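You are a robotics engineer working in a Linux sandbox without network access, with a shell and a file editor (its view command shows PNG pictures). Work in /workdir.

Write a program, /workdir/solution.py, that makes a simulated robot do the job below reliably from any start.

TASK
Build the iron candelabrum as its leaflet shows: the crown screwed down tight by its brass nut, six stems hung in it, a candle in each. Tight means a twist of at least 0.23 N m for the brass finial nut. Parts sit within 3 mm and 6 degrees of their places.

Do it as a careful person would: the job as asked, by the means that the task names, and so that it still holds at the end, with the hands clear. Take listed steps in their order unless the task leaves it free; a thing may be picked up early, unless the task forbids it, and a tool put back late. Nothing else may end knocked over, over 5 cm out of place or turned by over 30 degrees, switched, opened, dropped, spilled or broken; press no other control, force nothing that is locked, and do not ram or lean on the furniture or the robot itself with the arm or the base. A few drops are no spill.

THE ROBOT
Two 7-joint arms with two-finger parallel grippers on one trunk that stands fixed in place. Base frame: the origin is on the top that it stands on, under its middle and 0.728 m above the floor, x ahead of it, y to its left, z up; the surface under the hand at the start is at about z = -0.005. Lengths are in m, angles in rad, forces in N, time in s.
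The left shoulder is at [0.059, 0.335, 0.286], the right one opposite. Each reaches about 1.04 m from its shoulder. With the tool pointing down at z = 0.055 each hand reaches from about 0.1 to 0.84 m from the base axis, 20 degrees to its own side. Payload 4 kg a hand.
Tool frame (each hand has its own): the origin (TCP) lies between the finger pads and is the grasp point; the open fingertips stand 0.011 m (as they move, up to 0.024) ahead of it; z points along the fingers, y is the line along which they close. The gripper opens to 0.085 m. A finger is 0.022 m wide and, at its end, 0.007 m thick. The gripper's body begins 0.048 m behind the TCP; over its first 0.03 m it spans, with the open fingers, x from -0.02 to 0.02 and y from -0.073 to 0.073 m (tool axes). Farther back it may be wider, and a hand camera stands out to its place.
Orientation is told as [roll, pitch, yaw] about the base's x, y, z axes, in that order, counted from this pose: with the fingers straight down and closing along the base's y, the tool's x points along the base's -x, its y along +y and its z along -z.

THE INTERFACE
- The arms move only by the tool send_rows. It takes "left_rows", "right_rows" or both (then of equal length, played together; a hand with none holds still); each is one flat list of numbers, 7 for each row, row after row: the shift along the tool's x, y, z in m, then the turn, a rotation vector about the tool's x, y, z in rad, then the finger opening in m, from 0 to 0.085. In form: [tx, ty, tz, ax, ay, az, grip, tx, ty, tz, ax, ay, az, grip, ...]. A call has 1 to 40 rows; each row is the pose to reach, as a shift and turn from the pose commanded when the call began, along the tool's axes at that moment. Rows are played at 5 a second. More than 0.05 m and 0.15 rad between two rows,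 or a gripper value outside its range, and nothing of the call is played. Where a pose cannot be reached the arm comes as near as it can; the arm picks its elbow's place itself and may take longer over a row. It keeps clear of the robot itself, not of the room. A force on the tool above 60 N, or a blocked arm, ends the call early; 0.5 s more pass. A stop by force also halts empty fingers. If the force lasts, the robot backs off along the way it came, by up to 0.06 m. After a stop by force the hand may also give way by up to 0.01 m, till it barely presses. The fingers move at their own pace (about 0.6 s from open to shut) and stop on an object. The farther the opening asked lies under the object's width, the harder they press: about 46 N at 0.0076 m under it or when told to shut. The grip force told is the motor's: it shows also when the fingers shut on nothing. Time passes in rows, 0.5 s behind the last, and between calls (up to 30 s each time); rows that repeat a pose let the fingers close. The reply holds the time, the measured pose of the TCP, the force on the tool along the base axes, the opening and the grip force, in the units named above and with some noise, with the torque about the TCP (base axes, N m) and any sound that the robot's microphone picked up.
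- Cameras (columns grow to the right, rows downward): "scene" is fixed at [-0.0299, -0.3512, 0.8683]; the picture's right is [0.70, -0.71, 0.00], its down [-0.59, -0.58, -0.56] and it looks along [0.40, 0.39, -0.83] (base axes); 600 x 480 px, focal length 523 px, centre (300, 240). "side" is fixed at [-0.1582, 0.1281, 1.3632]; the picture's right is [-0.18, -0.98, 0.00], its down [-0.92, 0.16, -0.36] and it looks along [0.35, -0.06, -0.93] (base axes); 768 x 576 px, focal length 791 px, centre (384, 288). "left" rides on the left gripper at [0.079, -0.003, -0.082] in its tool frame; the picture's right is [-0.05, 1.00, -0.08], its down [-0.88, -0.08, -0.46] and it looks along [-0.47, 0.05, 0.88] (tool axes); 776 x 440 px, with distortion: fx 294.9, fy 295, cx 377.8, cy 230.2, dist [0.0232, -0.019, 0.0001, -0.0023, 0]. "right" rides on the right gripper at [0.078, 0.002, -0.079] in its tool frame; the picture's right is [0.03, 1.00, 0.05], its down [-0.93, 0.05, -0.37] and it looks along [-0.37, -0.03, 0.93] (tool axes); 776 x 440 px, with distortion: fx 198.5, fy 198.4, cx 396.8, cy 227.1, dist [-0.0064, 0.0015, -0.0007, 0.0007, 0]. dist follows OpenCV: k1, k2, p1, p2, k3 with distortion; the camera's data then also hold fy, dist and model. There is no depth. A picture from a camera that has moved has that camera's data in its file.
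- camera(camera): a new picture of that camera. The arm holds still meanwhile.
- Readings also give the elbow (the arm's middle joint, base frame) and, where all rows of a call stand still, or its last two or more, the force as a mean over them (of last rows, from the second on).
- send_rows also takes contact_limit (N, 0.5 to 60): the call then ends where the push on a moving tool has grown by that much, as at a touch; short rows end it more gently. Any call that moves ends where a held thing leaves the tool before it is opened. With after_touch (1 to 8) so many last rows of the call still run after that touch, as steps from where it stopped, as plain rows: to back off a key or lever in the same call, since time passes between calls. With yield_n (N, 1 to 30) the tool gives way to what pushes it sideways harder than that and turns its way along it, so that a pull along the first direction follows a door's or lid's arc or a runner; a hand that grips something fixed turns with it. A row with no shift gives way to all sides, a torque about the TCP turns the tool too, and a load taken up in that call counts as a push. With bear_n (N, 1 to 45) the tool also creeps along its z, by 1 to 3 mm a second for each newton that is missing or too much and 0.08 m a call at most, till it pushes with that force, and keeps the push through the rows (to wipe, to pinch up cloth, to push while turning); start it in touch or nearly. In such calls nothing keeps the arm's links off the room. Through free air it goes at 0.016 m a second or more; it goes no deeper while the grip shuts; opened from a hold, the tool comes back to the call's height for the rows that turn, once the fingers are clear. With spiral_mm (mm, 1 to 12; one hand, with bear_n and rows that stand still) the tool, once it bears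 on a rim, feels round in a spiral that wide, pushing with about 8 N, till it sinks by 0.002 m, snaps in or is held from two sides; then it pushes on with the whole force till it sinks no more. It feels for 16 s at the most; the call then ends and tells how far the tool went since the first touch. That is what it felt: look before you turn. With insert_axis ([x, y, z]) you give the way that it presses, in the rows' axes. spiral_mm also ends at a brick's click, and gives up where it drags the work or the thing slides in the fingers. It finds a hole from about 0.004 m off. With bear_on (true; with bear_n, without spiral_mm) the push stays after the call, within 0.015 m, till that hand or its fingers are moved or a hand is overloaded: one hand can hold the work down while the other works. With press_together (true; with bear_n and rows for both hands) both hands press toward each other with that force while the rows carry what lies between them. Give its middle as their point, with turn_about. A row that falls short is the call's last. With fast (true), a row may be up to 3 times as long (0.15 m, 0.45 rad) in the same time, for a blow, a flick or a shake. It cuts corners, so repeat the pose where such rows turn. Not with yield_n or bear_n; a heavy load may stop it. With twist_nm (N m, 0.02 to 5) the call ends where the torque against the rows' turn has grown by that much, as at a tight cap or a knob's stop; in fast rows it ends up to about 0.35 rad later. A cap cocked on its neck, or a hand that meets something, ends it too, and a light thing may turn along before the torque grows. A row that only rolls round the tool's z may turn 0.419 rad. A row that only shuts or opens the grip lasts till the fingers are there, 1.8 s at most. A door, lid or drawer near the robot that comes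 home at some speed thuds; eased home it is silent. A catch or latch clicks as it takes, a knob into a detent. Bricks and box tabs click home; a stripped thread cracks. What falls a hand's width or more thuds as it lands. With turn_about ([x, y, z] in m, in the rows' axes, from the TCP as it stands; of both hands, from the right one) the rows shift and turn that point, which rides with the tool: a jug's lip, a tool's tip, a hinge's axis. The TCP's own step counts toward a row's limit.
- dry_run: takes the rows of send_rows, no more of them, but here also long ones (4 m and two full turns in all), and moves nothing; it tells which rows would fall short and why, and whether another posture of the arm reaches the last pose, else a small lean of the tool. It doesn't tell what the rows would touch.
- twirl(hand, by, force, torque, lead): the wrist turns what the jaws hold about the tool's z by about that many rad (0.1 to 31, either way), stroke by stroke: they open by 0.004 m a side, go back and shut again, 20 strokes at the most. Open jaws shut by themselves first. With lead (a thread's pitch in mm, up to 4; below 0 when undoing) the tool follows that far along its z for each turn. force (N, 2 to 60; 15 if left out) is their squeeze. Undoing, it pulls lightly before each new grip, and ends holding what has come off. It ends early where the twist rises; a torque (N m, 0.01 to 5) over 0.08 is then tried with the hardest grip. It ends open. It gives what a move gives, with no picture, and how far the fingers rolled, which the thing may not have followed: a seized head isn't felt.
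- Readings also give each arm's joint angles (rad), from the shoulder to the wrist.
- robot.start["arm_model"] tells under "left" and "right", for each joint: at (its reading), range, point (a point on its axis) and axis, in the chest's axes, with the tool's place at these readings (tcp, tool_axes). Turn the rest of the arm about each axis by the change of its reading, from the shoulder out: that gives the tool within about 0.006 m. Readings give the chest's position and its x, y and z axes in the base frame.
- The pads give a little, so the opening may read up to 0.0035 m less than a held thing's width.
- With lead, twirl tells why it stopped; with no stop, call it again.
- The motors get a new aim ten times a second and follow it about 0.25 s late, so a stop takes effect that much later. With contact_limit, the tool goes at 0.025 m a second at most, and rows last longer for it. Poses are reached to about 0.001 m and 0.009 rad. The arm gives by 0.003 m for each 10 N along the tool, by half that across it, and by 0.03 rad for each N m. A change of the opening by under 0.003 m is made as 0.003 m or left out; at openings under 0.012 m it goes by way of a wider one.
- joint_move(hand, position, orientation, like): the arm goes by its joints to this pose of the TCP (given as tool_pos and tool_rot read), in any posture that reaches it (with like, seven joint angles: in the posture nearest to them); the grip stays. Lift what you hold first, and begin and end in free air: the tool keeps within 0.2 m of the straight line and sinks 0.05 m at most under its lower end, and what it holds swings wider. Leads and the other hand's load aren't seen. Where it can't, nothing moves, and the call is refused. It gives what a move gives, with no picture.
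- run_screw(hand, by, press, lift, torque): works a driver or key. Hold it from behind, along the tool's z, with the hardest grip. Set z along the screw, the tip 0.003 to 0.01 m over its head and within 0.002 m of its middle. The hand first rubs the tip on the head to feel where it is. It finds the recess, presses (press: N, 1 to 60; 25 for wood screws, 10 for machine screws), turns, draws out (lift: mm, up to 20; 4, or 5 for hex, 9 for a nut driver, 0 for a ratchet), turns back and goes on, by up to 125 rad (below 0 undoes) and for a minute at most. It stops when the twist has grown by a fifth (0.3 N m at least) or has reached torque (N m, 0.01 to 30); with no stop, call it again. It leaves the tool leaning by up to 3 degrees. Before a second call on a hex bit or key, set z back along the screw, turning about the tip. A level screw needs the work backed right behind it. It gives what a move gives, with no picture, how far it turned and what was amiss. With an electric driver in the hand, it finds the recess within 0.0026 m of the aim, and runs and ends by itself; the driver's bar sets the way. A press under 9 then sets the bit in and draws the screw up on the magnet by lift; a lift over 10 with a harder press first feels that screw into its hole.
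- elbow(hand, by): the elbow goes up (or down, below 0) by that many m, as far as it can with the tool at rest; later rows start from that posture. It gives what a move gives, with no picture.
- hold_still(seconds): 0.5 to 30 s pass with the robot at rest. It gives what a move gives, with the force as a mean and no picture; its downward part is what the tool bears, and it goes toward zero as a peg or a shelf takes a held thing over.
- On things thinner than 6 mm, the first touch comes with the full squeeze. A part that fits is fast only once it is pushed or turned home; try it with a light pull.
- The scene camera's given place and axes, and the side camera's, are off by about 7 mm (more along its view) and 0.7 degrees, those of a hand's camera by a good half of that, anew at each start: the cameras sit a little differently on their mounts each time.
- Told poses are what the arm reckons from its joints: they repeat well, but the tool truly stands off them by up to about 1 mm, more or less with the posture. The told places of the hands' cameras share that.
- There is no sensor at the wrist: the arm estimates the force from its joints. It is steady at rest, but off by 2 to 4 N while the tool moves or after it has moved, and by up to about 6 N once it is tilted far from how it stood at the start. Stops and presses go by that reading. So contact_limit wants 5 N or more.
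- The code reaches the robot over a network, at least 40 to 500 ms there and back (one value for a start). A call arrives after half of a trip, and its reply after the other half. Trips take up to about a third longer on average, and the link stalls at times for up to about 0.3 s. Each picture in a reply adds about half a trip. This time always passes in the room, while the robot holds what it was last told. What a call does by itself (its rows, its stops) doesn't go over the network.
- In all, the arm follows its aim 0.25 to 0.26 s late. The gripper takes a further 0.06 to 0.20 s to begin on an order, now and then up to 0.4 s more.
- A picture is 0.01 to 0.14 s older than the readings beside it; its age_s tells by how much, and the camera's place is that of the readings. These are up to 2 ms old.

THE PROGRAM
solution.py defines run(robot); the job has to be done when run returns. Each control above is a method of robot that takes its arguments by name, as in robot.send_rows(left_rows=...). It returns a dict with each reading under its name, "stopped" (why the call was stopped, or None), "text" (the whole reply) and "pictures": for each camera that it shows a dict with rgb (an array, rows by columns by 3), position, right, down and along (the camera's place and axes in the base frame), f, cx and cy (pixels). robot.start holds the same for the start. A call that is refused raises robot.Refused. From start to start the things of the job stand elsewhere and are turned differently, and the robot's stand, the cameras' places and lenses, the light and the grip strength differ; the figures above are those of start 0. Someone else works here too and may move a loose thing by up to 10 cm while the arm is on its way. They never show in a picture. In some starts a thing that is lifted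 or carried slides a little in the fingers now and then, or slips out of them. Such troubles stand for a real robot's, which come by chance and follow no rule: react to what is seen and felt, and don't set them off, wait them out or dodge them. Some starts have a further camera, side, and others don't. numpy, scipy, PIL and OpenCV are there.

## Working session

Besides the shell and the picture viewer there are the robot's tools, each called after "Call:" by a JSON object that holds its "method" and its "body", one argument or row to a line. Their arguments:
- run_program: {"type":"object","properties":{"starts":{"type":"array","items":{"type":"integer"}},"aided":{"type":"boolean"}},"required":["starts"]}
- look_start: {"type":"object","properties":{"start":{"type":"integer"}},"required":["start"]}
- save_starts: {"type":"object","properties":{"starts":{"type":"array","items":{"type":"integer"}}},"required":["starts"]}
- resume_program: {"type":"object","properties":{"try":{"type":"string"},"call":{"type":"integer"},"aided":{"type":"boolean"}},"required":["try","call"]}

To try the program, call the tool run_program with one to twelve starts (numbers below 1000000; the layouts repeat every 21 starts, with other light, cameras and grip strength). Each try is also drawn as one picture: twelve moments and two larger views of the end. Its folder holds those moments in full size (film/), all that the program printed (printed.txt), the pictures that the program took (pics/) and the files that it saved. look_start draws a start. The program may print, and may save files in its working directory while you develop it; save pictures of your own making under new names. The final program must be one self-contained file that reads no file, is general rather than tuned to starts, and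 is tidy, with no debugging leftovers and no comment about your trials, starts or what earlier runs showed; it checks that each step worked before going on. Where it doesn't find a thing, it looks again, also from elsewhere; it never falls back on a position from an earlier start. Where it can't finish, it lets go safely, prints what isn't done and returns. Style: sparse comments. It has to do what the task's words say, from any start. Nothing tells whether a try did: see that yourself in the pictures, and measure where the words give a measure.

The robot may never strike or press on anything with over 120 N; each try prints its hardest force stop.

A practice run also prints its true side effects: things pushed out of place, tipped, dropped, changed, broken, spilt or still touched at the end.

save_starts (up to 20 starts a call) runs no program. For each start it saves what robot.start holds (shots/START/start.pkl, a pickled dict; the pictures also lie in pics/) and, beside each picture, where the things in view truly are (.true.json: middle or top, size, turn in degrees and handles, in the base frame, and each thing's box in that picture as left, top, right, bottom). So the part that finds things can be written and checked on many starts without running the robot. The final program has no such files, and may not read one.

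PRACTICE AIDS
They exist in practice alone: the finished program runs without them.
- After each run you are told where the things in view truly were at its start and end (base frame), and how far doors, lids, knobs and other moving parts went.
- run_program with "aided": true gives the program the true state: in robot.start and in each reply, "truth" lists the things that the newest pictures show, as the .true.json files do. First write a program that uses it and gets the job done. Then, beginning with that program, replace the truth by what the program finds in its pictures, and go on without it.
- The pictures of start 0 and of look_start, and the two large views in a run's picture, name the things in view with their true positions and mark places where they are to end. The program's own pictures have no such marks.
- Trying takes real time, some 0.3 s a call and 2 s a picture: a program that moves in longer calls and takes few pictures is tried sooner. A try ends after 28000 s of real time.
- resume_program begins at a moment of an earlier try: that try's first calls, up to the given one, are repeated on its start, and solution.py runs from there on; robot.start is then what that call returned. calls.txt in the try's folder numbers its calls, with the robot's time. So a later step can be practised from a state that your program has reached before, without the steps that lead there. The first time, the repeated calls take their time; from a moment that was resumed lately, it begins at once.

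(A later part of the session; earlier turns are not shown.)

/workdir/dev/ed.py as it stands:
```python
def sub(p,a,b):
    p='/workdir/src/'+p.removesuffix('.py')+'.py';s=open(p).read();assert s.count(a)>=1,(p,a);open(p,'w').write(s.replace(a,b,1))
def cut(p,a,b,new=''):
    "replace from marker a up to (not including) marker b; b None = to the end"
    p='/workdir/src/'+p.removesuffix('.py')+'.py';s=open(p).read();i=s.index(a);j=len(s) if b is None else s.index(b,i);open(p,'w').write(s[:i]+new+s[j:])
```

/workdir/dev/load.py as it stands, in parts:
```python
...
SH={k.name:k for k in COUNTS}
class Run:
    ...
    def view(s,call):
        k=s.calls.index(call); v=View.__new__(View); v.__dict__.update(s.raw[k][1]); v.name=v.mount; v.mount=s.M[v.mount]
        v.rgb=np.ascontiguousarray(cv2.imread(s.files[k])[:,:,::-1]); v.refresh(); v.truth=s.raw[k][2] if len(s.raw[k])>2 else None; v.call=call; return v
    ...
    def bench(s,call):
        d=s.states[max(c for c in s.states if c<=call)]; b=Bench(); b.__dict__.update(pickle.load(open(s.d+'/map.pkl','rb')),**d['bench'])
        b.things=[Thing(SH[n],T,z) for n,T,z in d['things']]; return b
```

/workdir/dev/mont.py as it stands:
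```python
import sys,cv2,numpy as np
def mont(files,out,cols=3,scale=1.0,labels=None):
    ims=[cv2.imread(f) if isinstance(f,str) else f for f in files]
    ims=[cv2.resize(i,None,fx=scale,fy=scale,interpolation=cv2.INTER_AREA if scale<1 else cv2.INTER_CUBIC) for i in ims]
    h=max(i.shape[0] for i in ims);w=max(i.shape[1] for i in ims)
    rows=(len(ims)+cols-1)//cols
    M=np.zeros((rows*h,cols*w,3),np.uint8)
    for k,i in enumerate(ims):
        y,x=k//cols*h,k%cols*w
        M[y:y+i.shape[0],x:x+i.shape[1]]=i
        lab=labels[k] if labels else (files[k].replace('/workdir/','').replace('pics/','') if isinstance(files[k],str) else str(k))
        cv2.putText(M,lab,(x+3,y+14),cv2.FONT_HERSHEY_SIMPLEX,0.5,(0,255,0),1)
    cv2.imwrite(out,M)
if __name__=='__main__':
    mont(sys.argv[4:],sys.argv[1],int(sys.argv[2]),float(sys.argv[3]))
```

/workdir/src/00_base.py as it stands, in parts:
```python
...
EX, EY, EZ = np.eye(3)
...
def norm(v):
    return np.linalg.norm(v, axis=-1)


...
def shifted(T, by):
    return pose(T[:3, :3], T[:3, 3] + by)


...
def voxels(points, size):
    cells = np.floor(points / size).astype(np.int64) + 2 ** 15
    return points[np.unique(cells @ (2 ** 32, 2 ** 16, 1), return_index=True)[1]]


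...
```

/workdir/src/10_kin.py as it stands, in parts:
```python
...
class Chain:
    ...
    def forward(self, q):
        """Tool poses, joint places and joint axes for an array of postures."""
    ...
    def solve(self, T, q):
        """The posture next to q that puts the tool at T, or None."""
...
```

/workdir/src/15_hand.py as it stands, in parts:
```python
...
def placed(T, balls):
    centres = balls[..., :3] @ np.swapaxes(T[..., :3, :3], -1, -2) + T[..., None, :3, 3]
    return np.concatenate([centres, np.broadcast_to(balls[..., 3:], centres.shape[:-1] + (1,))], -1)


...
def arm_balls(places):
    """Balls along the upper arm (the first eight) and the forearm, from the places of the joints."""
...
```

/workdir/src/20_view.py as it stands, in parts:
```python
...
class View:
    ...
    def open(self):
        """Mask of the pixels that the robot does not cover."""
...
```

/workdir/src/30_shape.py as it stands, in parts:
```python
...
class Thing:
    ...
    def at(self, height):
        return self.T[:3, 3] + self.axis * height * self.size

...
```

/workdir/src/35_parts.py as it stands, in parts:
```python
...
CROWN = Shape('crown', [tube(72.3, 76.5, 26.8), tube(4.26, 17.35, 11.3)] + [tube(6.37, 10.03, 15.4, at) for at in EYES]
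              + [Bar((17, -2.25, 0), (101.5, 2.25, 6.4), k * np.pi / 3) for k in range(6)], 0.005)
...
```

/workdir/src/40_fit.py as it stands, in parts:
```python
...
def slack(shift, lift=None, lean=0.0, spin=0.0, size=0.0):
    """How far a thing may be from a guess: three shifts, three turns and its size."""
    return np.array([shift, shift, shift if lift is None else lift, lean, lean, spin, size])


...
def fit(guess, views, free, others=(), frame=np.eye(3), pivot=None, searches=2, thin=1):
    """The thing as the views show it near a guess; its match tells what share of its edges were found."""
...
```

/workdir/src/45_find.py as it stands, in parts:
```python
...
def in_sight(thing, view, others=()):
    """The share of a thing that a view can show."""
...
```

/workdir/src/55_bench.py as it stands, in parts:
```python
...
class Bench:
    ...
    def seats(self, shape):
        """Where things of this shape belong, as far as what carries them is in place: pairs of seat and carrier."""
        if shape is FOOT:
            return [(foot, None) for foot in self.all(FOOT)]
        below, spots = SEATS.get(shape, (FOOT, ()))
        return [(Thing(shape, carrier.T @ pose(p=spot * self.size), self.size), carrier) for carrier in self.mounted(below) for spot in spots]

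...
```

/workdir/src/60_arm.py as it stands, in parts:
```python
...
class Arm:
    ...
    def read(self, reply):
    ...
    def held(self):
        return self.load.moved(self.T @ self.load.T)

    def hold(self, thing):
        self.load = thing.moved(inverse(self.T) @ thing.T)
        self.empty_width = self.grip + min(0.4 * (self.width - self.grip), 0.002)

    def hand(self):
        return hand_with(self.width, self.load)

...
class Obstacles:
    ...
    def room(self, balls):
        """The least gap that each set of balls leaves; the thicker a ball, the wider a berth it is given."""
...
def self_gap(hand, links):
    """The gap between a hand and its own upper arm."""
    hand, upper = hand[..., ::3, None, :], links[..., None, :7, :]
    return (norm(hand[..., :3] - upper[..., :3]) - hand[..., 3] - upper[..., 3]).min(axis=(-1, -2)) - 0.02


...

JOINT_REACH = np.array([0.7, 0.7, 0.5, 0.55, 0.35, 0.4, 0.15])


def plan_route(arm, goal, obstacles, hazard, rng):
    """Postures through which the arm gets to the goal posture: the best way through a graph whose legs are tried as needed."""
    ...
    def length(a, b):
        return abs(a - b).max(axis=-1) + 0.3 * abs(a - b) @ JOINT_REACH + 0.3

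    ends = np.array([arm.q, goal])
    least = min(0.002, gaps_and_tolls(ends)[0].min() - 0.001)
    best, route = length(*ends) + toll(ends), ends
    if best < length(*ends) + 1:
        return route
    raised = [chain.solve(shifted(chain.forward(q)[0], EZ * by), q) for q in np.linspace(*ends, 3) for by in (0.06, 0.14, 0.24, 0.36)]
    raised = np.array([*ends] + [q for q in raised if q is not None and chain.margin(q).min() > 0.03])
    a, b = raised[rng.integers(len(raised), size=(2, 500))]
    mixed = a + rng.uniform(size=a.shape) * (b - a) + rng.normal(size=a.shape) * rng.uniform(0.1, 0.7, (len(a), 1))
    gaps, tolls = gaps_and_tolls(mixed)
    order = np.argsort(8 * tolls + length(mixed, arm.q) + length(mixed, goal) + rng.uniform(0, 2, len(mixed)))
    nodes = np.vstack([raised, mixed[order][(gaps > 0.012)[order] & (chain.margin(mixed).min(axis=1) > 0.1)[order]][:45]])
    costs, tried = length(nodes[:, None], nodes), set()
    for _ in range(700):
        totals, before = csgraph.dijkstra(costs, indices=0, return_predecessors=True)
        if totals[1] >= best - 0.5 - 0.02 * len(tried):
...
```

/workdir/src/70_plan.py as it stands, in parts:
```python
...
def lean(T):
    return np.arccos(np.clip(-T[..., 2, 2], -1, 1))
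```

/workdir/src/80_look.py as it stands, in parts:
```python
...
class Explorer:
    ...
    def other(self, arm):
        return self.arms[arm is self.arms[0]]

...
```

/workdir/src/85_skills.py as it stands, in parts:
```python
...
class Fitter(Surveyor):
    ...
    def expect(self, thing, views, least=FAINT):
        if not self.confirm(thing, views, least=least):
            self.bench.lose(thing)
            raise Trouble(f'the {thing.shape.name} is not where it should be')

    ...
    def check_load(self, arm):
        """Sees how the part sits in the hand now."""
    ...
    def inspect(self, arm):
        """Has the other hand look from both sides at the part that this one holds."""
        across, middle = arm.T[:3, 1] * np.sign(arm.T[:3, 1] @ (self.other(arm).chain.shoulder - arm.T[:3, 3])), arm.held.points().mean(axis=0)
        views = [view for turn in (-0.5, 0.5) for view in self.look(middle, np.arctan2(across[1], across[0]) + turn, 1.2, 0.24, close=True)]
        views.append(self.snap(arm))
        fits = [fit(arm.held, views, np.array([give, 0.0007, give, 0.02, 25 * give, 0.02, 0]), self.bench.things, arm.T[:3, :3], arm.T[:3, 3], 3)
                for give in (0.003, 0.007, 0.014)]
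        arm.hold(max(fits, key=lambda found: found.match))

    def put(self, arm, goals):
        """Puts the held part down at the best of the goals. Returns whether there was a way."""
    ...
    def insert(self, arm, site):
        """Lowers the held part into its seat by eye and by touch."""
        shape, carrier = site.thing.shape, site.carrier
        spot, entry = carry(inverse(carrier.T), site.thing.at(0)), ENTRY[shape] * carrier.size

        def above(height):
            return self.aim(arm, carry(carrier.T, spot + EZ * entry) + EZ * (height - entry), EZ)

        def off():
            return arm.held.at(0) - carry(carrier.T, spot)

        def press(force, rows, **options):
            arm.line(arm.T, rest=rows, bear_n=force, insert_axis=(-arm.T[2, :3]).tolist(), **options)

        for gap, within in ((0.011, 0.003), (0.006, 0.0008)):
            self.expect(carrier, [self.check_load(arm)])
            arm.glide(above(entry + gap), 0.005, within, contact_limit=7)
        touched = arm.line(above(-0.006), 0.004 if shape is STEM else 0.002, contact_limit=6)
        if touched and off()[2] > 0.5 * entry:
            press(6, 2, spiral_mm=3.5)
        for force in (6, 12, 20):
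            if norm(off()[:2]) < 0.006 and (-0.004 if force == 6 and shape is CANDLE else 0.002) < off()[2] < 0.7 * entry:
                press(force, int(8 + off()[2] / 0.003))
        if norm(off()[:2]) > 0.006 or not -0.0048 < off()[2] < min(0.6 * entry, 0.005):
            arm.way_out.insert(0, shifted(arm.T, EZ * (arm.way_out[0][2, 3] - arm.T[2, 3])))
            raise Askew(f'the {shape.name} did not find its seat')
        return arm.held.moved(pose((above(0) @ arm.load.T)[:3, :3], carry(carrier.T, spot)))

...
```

```bash
cd /workdir && cat > /tmp/pre.py <<'EOF'
r0=S._route0
def rr(arm,goal,obs,hz,rng):
    try: return r0(arm,goal,obs,hz,rng)
    except NoWay:
        np.set_printoptions(precision=2,suppress=True)
        print(arm.name,arm.q,goal,'rest',B.rest[arm], arm.chain.forward(goal)[0][:3,3],'other',B.other(arm).T[:3,3], B.other(arm).q)
        for q in np.linspace(arm.q,goal,12):
            T,P,_=arm.chain.forward(q); h,l=placed(T,arm.hand()),arm_balls(P)
            g=obs.room(l[:,None]); k=g.argmin()
            print(T[:3,3],'hand %.0f links %.0f self %.0f'%(1e3*obs.room(h),1e3*obs.room(l),1e3*self_gap(h,l)),k,l[k])
        c=B.bench.clutter; print(voxels(c[c[:,2]>.3],.08))
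        sys.exit()
S._route0=rr
EOF
PRE="$(cat /tmp/pre.py)" python dev/mock.py 021_start10 | tail -n +7 | cut -c1-200
```

```text
 LAY nut [294.0 325.7 11.2] t90.0 right cost 6.3 lean 9 w31/49 way [0.0 0.0 60.0]
STEP at call 49 t101 cpu9 [1, 0, 0, 0]
 GRASP nut [294.0 325.7 11.2] t90.0 left cost 2.7 lean 45 w31/42 way [0.0 0.0 110.0]
right [ 1.13  1.11 -0.    0.68 -0.16  1.3  -0.3 ] [-1.75 -0.09  0.    1.47  0.    1.76  0.  ] rest [-1.75 -0.09  0.    1.47  0.    1.76  0.  ] [ 0.01 -0.6   0.46] other [0.01 0.6  0.46] [-1.75 -0.09 -
[0.31 0.32 0.1 ] hand 30 links 30 self 227 0 [ 0.13 -0.2   0.36  0.05]
[0.46 0.22 0.15] hand 30 links 30 self 223 0 [ 0.15 -0.23  0.37  0.05]
[0.57 0.08 0.2 ] hand 1 links 30 self 219 0 [ 0.16 -0.26  0.39  0.05]
[ 0.63 -0.08  0.25] hand -79 links -68 self 214 15 [ 0.63 -0.12  0.55  0.05]
[ 0.64 -0.25  0.29] hand -201 links -178 self 210 15 [ 0.63 -0.28  0.59  0.05]
[ 0.6  -0.4   0.32] hand -285 links -246 self 205 15 [ 0.59 -0.42  0.63  0.05]
[ 0.53 -0.52  0.36] hand -321 links -271 self 201 15 [ 0.51 -0.54  0.67  0.05]
[ 0.43 -0.61  0.39] hand -309 links -255 self 196 15 [ 0.41 -0.62  0.7   0.05]
[ 0.31 -0.66  0.41] hand -257 links -204 self 191 15 [ 0.3  -0.67  0.72  0.05]
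[ 0.2  -0.67  0.43] hand -174 links -128 self 186 15 [ 0.19 -0.67  0.74  0.05]
[ 0.09 -0.65  0.45] hand -73 links -41 self 181 15 [ 0.09 -0.65  0.76  0.05]
[ 0.01 -0.6   0.46] hand 26 links 30 self 170 0 [ 0.06 -0.31  0.45  0.05]
[]
```

```bash
cd /workdir && cat > /tmp/e.py <<'EOF'
exec(open('/workdir/dev/ed.py').read())
sub('60_arm','''    raised = [chain.solve(shifted(chain.forward(q)[0], EZ * by), q) for q in np.linspace(*ends, 3) for by in (0.06, 0.14, 0.24, 0.36)]
''','''    raised = [chain.solve(shifted(chain.forward(q)[0], EZ * by), q) for q in np.linspace(*ends, 3) for by in (0.06, 0.14, 0.24, 0.36)]
    raised += [np.array([q[0], shoulder, 0, elbow, *q[4:]]) for q in np.linspace(*ends, 5) for shoulder, elbow in TUCKS]
''')
sub('60_arm','''0.4, 0.15])
''','''0.4, 0.15])
# Shoulder and elbow angles that keep the hand high and near its own base.
TUCKS = (-0.05, 1.25), (-0.35, 1.5)
''')
sub('85_skills','''            self.expect(carrier, [self.check_load(arm)])
''','''            view = self.check_load(arm)
            if in_sight(carrier, view, self.bench.things + [arm.held]) > (0.3 if carrier.shape is CROWN else 0.05):
                self.expect(carrier, [view])
''')
sub('85_skills','''        arm.hold(max(fits, key=lambda found: found.match))
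''','''        arm.hold(max(fits, key=lambda found: found.match))
        return views
''')
EOF
python /tmp/e.py && cat > dev/t_a.py <<'EOF'
exec(open('/workdir/dev/load.py').read())
import re,collections
D=collections.defaultdict(list)
for s in (11,12,13,15,16,17,18):
    R=Run('021_start%d'%s)
    for k,r in enumerate(R.raw):
        if not r[3] or r[3][1][2,2]<.98 or r[3][1][2,3]<.12: continue
        b=R.bench(r[0]); held=Thing(SH[r[3][0]],r[3][1],b.size)
        cs=[c for p,c in b.seats(held.shape) if norm((p.at(0)-held.at(0))[:2])<.01]
        if not cs: continue
        v=R.view(r[0])
        if norm(v.tool[:3,3]-held.at(0.03))>.1: continue
        o=b.things+[held]; f=fit(cs[0],[v],slack(.003,.0007,0,.03),o)
        D[held.shape.name].append((round(in_sight(cs[0],v,o),2),round(f.match,2),int(np.degrees(lean(v.tool)))))
for k,v in D.items(): print(k,len(v),[tuple(map(float,x)) for x in sorted(v)[:14]],'lowest',[tuple(map(float,x)) for x in sorted(v,key=lambda x:x[1])[:5]])
EOF
python dev/t_a.py
```

```text
crown 15 [(0.56, 0.62, 0.0), (0.56, 0.67, 0.0), (0.56, 0.71, 1.0), (0.59, 0.61, 0.0), (0.63, 0.63, 0.0), (0.63, 0.64, 1.0), (0.66, 0.59, 0.0), (0.66, 0.59, 0.0), (0.66, 0.7, 0.0), (0.68, 0.12, 0.0), (0.71, 0.62, 0.0), (0.71, 0.65, 0.0), (0.73, 0.6, 1.0), (0.76, 0.58, 0.0)] lowest [(0.68, 0.12, 0.0), (0.76, 0.58, 0.0), (0.66, 0.59, 0.0), (0.66, 0.59, 0.0), (0.73, 0.6, 1.0)]
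nut 14 [(0.39, 0.63, 75.0), (0.46, 0.64, 74.0), (0.56, 0.75, 44.0), (0.61, 0.75, 43.0), (0.73, 0.53, 74.0), (0.83, 0.49, 75.0), (0.85, 0.68, 30.0), (0.88, 0.7, 29.0), (0.9, 0.6, 44.0), (0.9, 0.64, 44.0), (0.9, 0.65, 59.0), (0.93, 0.62, 59.0), (0.93, 0.64, 45.0), (0.98, 0.68, 44.0)] lowest [(0.83, 0.49, 75.0), (0.73, 0.53, 74.0), (0.9, 0.6, 44.0), (0.93, 0.62, 59.0), (0.39, 0.63, 75.0)]
stem 94 [(0.02, 0.0, 44.0), (0.05, 0.56, 45.0), (0.07, 0.59, 44.0), (0.1, 0.0, 44.0), (0.1, 0.48, 44.0), (0.12, 0.0, 44.0), (0.12, 0.36, 44.0), (0.12, 0.41, 44.0), (0.12, 0.44, 45.0), (0.12, 0.45, 44.0), (0.22, 0.64, 14.0), (0.24, 0.6, 45.0), (0.27, 0.58, 74.0), (0.27, 0.6, 44.0)] lowest [(0.1, 0.0, 44.0), (0.12, 0.0, 44.0), (0.29, 0.0, 29.0), (0.02, 0.0, 44.0), (0.12, 0.36, 44.0)]
candle 82 [(0.33, 0.45, 29.0), (0.43, 0.39, 29.0), (0.43, 0.54, 75.0), (0.5, 0.56, 1.0), (0.5, 0.59, 0.0), (0.5, 0.61, 0.0), (0.52, 0.53, 15.0), (0.52, 0.6, 1.0), (0.55, 0.58, 0.0), (0.57, 0.5, 15.0), (0.57, 0.55, 0.0), (0.57, 0.56, 75.0), (0.57, 0.57, 14.0), (0.57, 0.59, 1.0)] lowest [(0.43, 0.39, 29.0), (0.64, 0.42, 14.0), (0.64, 0.43, 16.0), (0.33, 0.45, 29.0), (0.69, 0.47, 14.0)]
```

```bash
cd /workdir && ls && wc -l src/*.py && cat src/90_job.py
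```

```text
dev
pics
runs
shots
solution.py
src
start0
v
   111 src/00_base.py
    78 src/10_kin.py
    86 src/15_hand.py
    86 src/20_view.py
   163 src/30_shape.py
    41 src/35_parts.py
   111 src/40_fit.py
    76 src/42_calib.py
    85 src/43_stereo.py
    82 src/45_find.py
   185 src/47_small.py
   129 src/55_bench.py
   192 src/60_arm.py
    49 src/70_plan.py
   155 src/72_grips.py
   113 src/80_look.py
   143 src/82_stock.py
   201 src/85_skills.py
   278 src/90_job.py
  2364 total
# ---------------------------------------------------------------- the job

CROWN_YAWS = np.arange(6) * np.pi / 18
PATIENCE = 16


class Builder(Fitter):
    def __init__(self, robot):
        super().__init__(robot)
        self.trunk = np.vstack([MAST_BALLS] + [arm.column for arm in self.arms])
        self.foot_place = self.crown_place = np.zeros(3)
        self.seat_tries = self.detours = 0

    def crown_and_stems(self, centre, yaw):
        size = self.bench.size
        crown = Thing(CROWN, pose(rot(EZ * yaw), centre + EZ * COLLAR_TOP * size), size)
        return [crown] + [Thing(STEM, crown.T @ pose(p=spot * size), size) for spot in SEATS[STEM][1]]

    def crowding(self, reach, centre, yaw):
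        """How little room the candelabrum, and a hand over each of its eyes, would have there."""
        parts = self.crown_and_stems(centre, yaw)
        hands = np.array([beads(stem.at(STEM_SEAT + 0.1), stem.at(STEM_SEAT + 0.3), 0.05) for stem in parts[1:]])
        gap = reach.room(np.vstack([part.balls() for part in parts]))
        covered = sum(max(0.155 * thing.size - norm((thing.at(0) - centre)[:2]), 0) for shape in HOLES for thing in self.bench.all(shape) if thing.axis[2] > 0.9)
        return 1500 * max(0.008 - gap, 0) + 60 * np.maximum(0.01 - reach.room(hands), 0).sum() + 150 * covered

    def room_round(self, foot):
        return Reach(self.arms[0], self.bench, self.trunk, [foot, self.bench.the(CROWN)])

    def better_place(self, foot):
        """A small shift of the foot, if the candelabrum would not fit where it stands."""
        reach = self.room_round(foot)

        def cost(shift):
            return min(self.crowding(reach, foot.at(0) + shift, yaw) for yaw in CROWN_YAWS) + 40 * norm(shift)

        staying = cost(np.zeros(3))
        shifts = [length * way for length in (0.025, 0.042) for way in heading(np.arange(12) * np.pi / 6)] if staying > 3 else []
        shifts = [shift for shift in shifts if reach.room(foot.moved(shifted(foot.T, shift + EZ * 0.004)).balls()) > 0.008]
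        shift = min(shifts, key=cost, default=np.zeros(3))
        return shift if cost(shift) < staying - 2 else None

    def shift_foot(self, shift):
        foot = self.bench.the(FOOT)
        visit = self.plan(foot, [Site(foot.moved(shifted(foot.T, shift)), [(0, [EZ * 0.006])])])[1]
        if visit:
            self.grasp(visit)
            arm, start = visit.arm, visit.arm.T
            for by in (EZ * 0.012, EZ * 0.012 + shift):
                if arm.line(shifted(start, by), 0.005):
                    break
            shift = (arm.T[:3, 3] - start[:3, 3]) * (1, 1, 0)
            arm.line(shifted(start, shift), 0.003)
            foot.T = shifted(foot.T, shift)
            self.foot_place = foot.at(0)
            self.let_go(arm, foot, visit)
        self.foot_place = foot.at(0)
        return True

    def goals(self, shape):
        bench = self.bench
        seats = [seat for seat, _ in bench.free_seats(shape)]
        if shape is CROWN and seats:
            foot = bench.the(FOOT)
            reach = self.room_round(foot)
            return [site_of(seats[0].moved(pose(rot(EZ * yaw), seats[0].at(0))), bench, self.crowding(reach, foot.at(0), yaw)) for yaw in CROWN_YAWS]
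        sites = [site_of(seat, bench) for seat in seats]
        if shape is STEM and any(stem.axis[2] < 0.9 for stem in bench.loose(STEM)):
            # Eyes that a tilted hand can reach are kept for the stems that lie.
            reach = Reach(self.arms[0], bench, self.trunk, bench.assembly())
            for site in sites:
                cup = site.thing.at(CUP_TOP)
                out = unit((cup - site.carrier.at(0)) * (1, 1, 0)) + 0.3 * EZ
                spans = [norm(cup + 0.3 * out - arm.chain.shoulder) for arm in self.arms]
                site.cost = 2 * (reach.room(beads(cup + 0.1 * out, cup + 0.3 * out, 0.045)) > 0) * (1 + 0.5 * (min(spans) > 0.28))
        return sites

    def free_spots(self, thing):
        bench, foot = self.bench, self.foot_place
        spots = Grid((*(foot[:2] - 0.5), bench.table), (*(foot[:2] + 0.5), bench.table), 0.025).points.reshape(-1, 3)
        taken = np.vstack([bench.solid([thing]), foot + 1.1 * EYES]
                          + [base * (1, 1, 0) + 0.6 * EYES for base in (EZ, *(arm.chain.shoulder for arm in self.arms))])
        room = spatial.cKDTree(taken[:, :2]).query(spots[:, :2])[0]
        top = spatial.cKDTree(bench.surface[abs(bench.surface[:, 2] - bench.table) < 0.007])
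        solid = np.mean(top.query(spots[:, None] + np.vstack([0.3 * EYES, 0.8 * EYES]))[0] < 0.015, axis=1)
        solid[norm(spots - self.crown_place) < 0.1] = 1
        worth = np.minimum(room, 0.14) + 0.15 * solid - 0.12 * norm(spots - foot) - 0.12 * norm(spots - 0.33 * EX)
        worth -= 1.5 * np.maximum(ndimage.map_coordinates(bench.outside, bench.cells.index(spots[:, :2]), order=1, cval=1) + 0.04, 0)
        worth -= room < (0.13 if thing.shape is CROWN else 0.06)
        chosen = []
        for _ in range(4):
            chosen.append(spots[worth.argmax()])
            worth[norm(spots - chosen[-1]) < 0.07] -= 0.5
        return chosen

    def parking(self, thing):
        """Free places on the table, with poses from which the thing is easy to take."""
        shape, sites = thing.shape, []
        rise = 0.2495 * (shape is STEM)
        lying = np.sqrt(1 - rise ** 2) * heading(np.arange(8) * np.pi / 4) + rise * EZ
        axes = [*lying] * (shape is not CROWN) + [EZ] * (shape is not STEM)
        reaches = [self.reach(arm, [thing]) for arm in self.arms]
        for (rank, spot), axis in itertools.product(enumerate(self.free_spots(thing)), axes):
            goal = thing.moved(along_axis(axis, spot - axis * shape.points[:, 2].mean()))
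            site = Site(goal.moved(shifted(goal.T, EZ * (self.bench.table - goal.points()[:, 2].min()))), [(0, [EZ * 0.06])])
            standing = axis[2] == 1
            grips = [grip for grip in grips_for(shape, thing.size) if abs(lean(grip.tool) - (0 if standing else np.pi / 4)) < 0.1]
            site.cost = min(self.effort(reaches, site, grips), 20) + 0.3 * rank + (not standing) * (8 if shape is CANDLE else 1)
            sites.append(site)
        return sorted(sites, key=lambda site: site.cost)[:16]

    def effort(self, reaches, site, grips):
        """The least cost of taking a thing from a site."""
        least = np.inf
        for grip, reach in itertools.product(grips, reaches):
            visit = best_visit(reach, [site], grip, self.rest[reach.arm], True, self.shunned, least - grip.cost)
            least = visit.cost + grip.cost if visit else least
        return least

    def plan(self, thing, goals, firm=True):
        grips = [grip for grip in grips_for(thing.shape, thing.size) if grip.firm or not firm]
        return best_transfer([self.reach(arm, [thing]) for arm in self.arms], site_of(thing, self.bench), goals, grips, self.shunned)

    def move(self, visit, goals):
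        if visit:
            to_seat = bool(goals[0].carrier)
            self.seat_tries, self.detours = 3 * to_seat, 0 if to_seat else self.detours + 1
            self.take(visit)
            self.put(visit.arm, goals)
        return bool(visit)

    def park(self, thing):
        goals = self.parking(thing)
        return self.move(self.plan(thing, goals, firm=False)[1], goals)

    def mount(self, shape):
        """Brings one more part of this shape to its seat, or nearer to it. Returns whether there was a way."""
        bench, goals = self.bench, self.goals(shape)
        loose = sorted(bench.loose(shape), key=lambda thing: (thing.axis[2] < 0.9, bool(bench.socket(thing)), norm(thing.at(0) - self.foot_place)))
        options, floor = [], min(goal.cost for goal in goals)
        for thing in loose:
            cost, visit = self.plan(thing, goals)
            options.append((cost - floor, visit, goals))
            if cost - floor < 7:
                break
        for thing in loose if min(option[0] for option in options) > 10 and self.detours < 5 else ():
            parking = self.parking(thing)
            cost, visit = self.plan(thing, parking, firm=False)
            options.append((cost + 3 + 5 * self.detours, visit, parking))
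        return self.move(*min(options, key=lambda option: option[0])[1:])

    def shut_in(self):
        """The loose parts that would be much harder to take once the crown and the stems are up."""
        bench, found = self.bench, []
        crown = min(self.goals(CROWN), key=lambda site: site.cost).thing
        parts = self.crown_and_stems(crown.at(-COLLAR_TOP), np.arctan2(crown.T[1, 0], crown.T[0, 0]))
        for thing in bench.things:
            if thing.shape in PROBES and norm(thing.points()[:, :2] - crown.at(0)[:2]).min() < 0.18:
                later = copy.copy(bench)
                later.things = bench.things + (parts[:1] if thing.shape is NUT or (thing.shape is STEM and thing.axis[2] > 0.9) else parts)
                now, then = (self.effort([Reach(arm, state, self.body(arm, True), [thing]) for arm in self.arms], site_of(thing, state),
                                         grips_for(thing.shape, thing.size)) for state in (bench, later))
                if then > now + 4:
                    found.append(thing)
        return found

    def chores(self):
        """What has to be done before the crown goes on."""
        foot = self.bench.the(FOOT)
        if norm(foot.at(0) - self.foot_place) > 0.015:
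            shift = self.better_place(foot)
            if shift is not None:
                return [functools.partial(self.shift_foot, shift)]
            self.foot_place = foot.at(0)
        return [functools.partial(self.park, thing) for thing in self.shut_in() if self.detours < 4]

    def screw_down(self):
        nut = self.bench.the(NUT)
        # The wrist needs room to roll: neither close to its shoulder nor far from it.
        for arm in sorted(self.arms, key=lambda arm: abs(norm((nut.at(0) - arm.chain.shoulder)[:2]) - 0.44)):
            visit = best_visit(self.reach(arm, [nut]), [site_of(nut, self.bench)], grips_for(NUT, nut.size)[0], arm.q, True, self.shunned)
            if visit:
                self.tighten(visit)
                return True
        return False

    def unload(self, arm):
        """Seats the part that is still in the hand or, failing that, puts it on the table."""
        shape = arm.load.shape
        self.seat_tries -= 1
        ready = self.seat_tries >= 0 and self.bench.the(FOOT) and not (shape is CROWN and self.chores())
        if not (ready and self.put(arm, self.goals(shape)) or self.put(arm, self.parking(arm.held))):
            raise NoWay(f'no place for the {shape.name}')
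        return True

    def step(self):
        """Does the next thing that the leaflet asks for. Returns False when nothing more can be done."""
        bench = self.bench
        for arm in self.arms:
            if arm.load:
                return self.unload(arm)
        if bench.free_seats(CROWN) and any(chore() for chore in self.chores()):
            return True
        for shape in SEATS:
            if bench.free_seats(shape) and bench.loose(shape) and self.mount(shape):
                return True
            if shape is NUT and not self.tight:
                return bool(bench.mounted(NUT)) and self.screw_down()
        return False

    def back_off(self):
        for arm in self.arms:
            if arm.way_out and not arm.load and arm.grip < arm.width - 0.002:
                arm.fingers(arm.width + 0.012)
            while arm.way_out:
                arm.line(arm.way_out.pop(0), 0.01)

    def recover(self, trouble):
        """Backs off, and looks at whatever the trouble has put in doubt."""
        self.back_off()
        if self.visit and self.visit not in self.failed:
            self.failed.append(self.visit)
        if isinstance(trouble, Askew):
            self.inspect(self.visit.arm)
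        elif not isinstance(trouble, NoWay):
            self.review(self.visit.arm.T[:3, 3] if self.visit else self.foot_place)

    def undone(self):
        short = [f'{COUNTS[shape] - len(self.bench.mounted(shape))} x {shape.name} not in place' for shape in SEATS
                 if len(self.bench.mounted(shape)) < COUNTS[shape]]
        return short + ['the nut is not tight'] * (not self.tight)

    def work(self):
        pending, troubles, checked = None, 0, False
        while troubles < PATIENCE:
            try:
                if pending:
                    self.recover(pending)
                    pending = None
                if self.step():
                    self.visit, checked = None, False
                elif checked:
                    return
                else:
                    self.review(self.foot_place)
                    checked = True
            except Trouble as trouble:
                print(trouble)
                pending, troubles = trouble, troubles + 1

    def withdraw(self):
        """Puts whatever is still held on the table and takes the hands clear."""
        for arm in self.arms * 4:
            try:
                self.back_off()
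                if arm.load:
                    self.put(arm, self.parking(arm.held))
                if self.in_the_way(arm):
                    self.retire(arm)
            except (Trouble, self.robot.Refused) as trouble:
                print(trouble)
                self.failed += [self.visit] * bool(self.visit)

    def build(self):
        try:
            self.survey()
            for crown in self.bench.all(CROWN):
                self.crown_place = crown.at(0)
            self.work()
        except (Trouble, self.robot.Refused) as trouble:
            print(trouble)
        self.withdraw()


def run(robot):
    builder = Builder(robot)
    builder.build()
    print('Not done: ' + '; '.join(builder.undone()) if builder.undone() else 'The candelabrum is built.')
```

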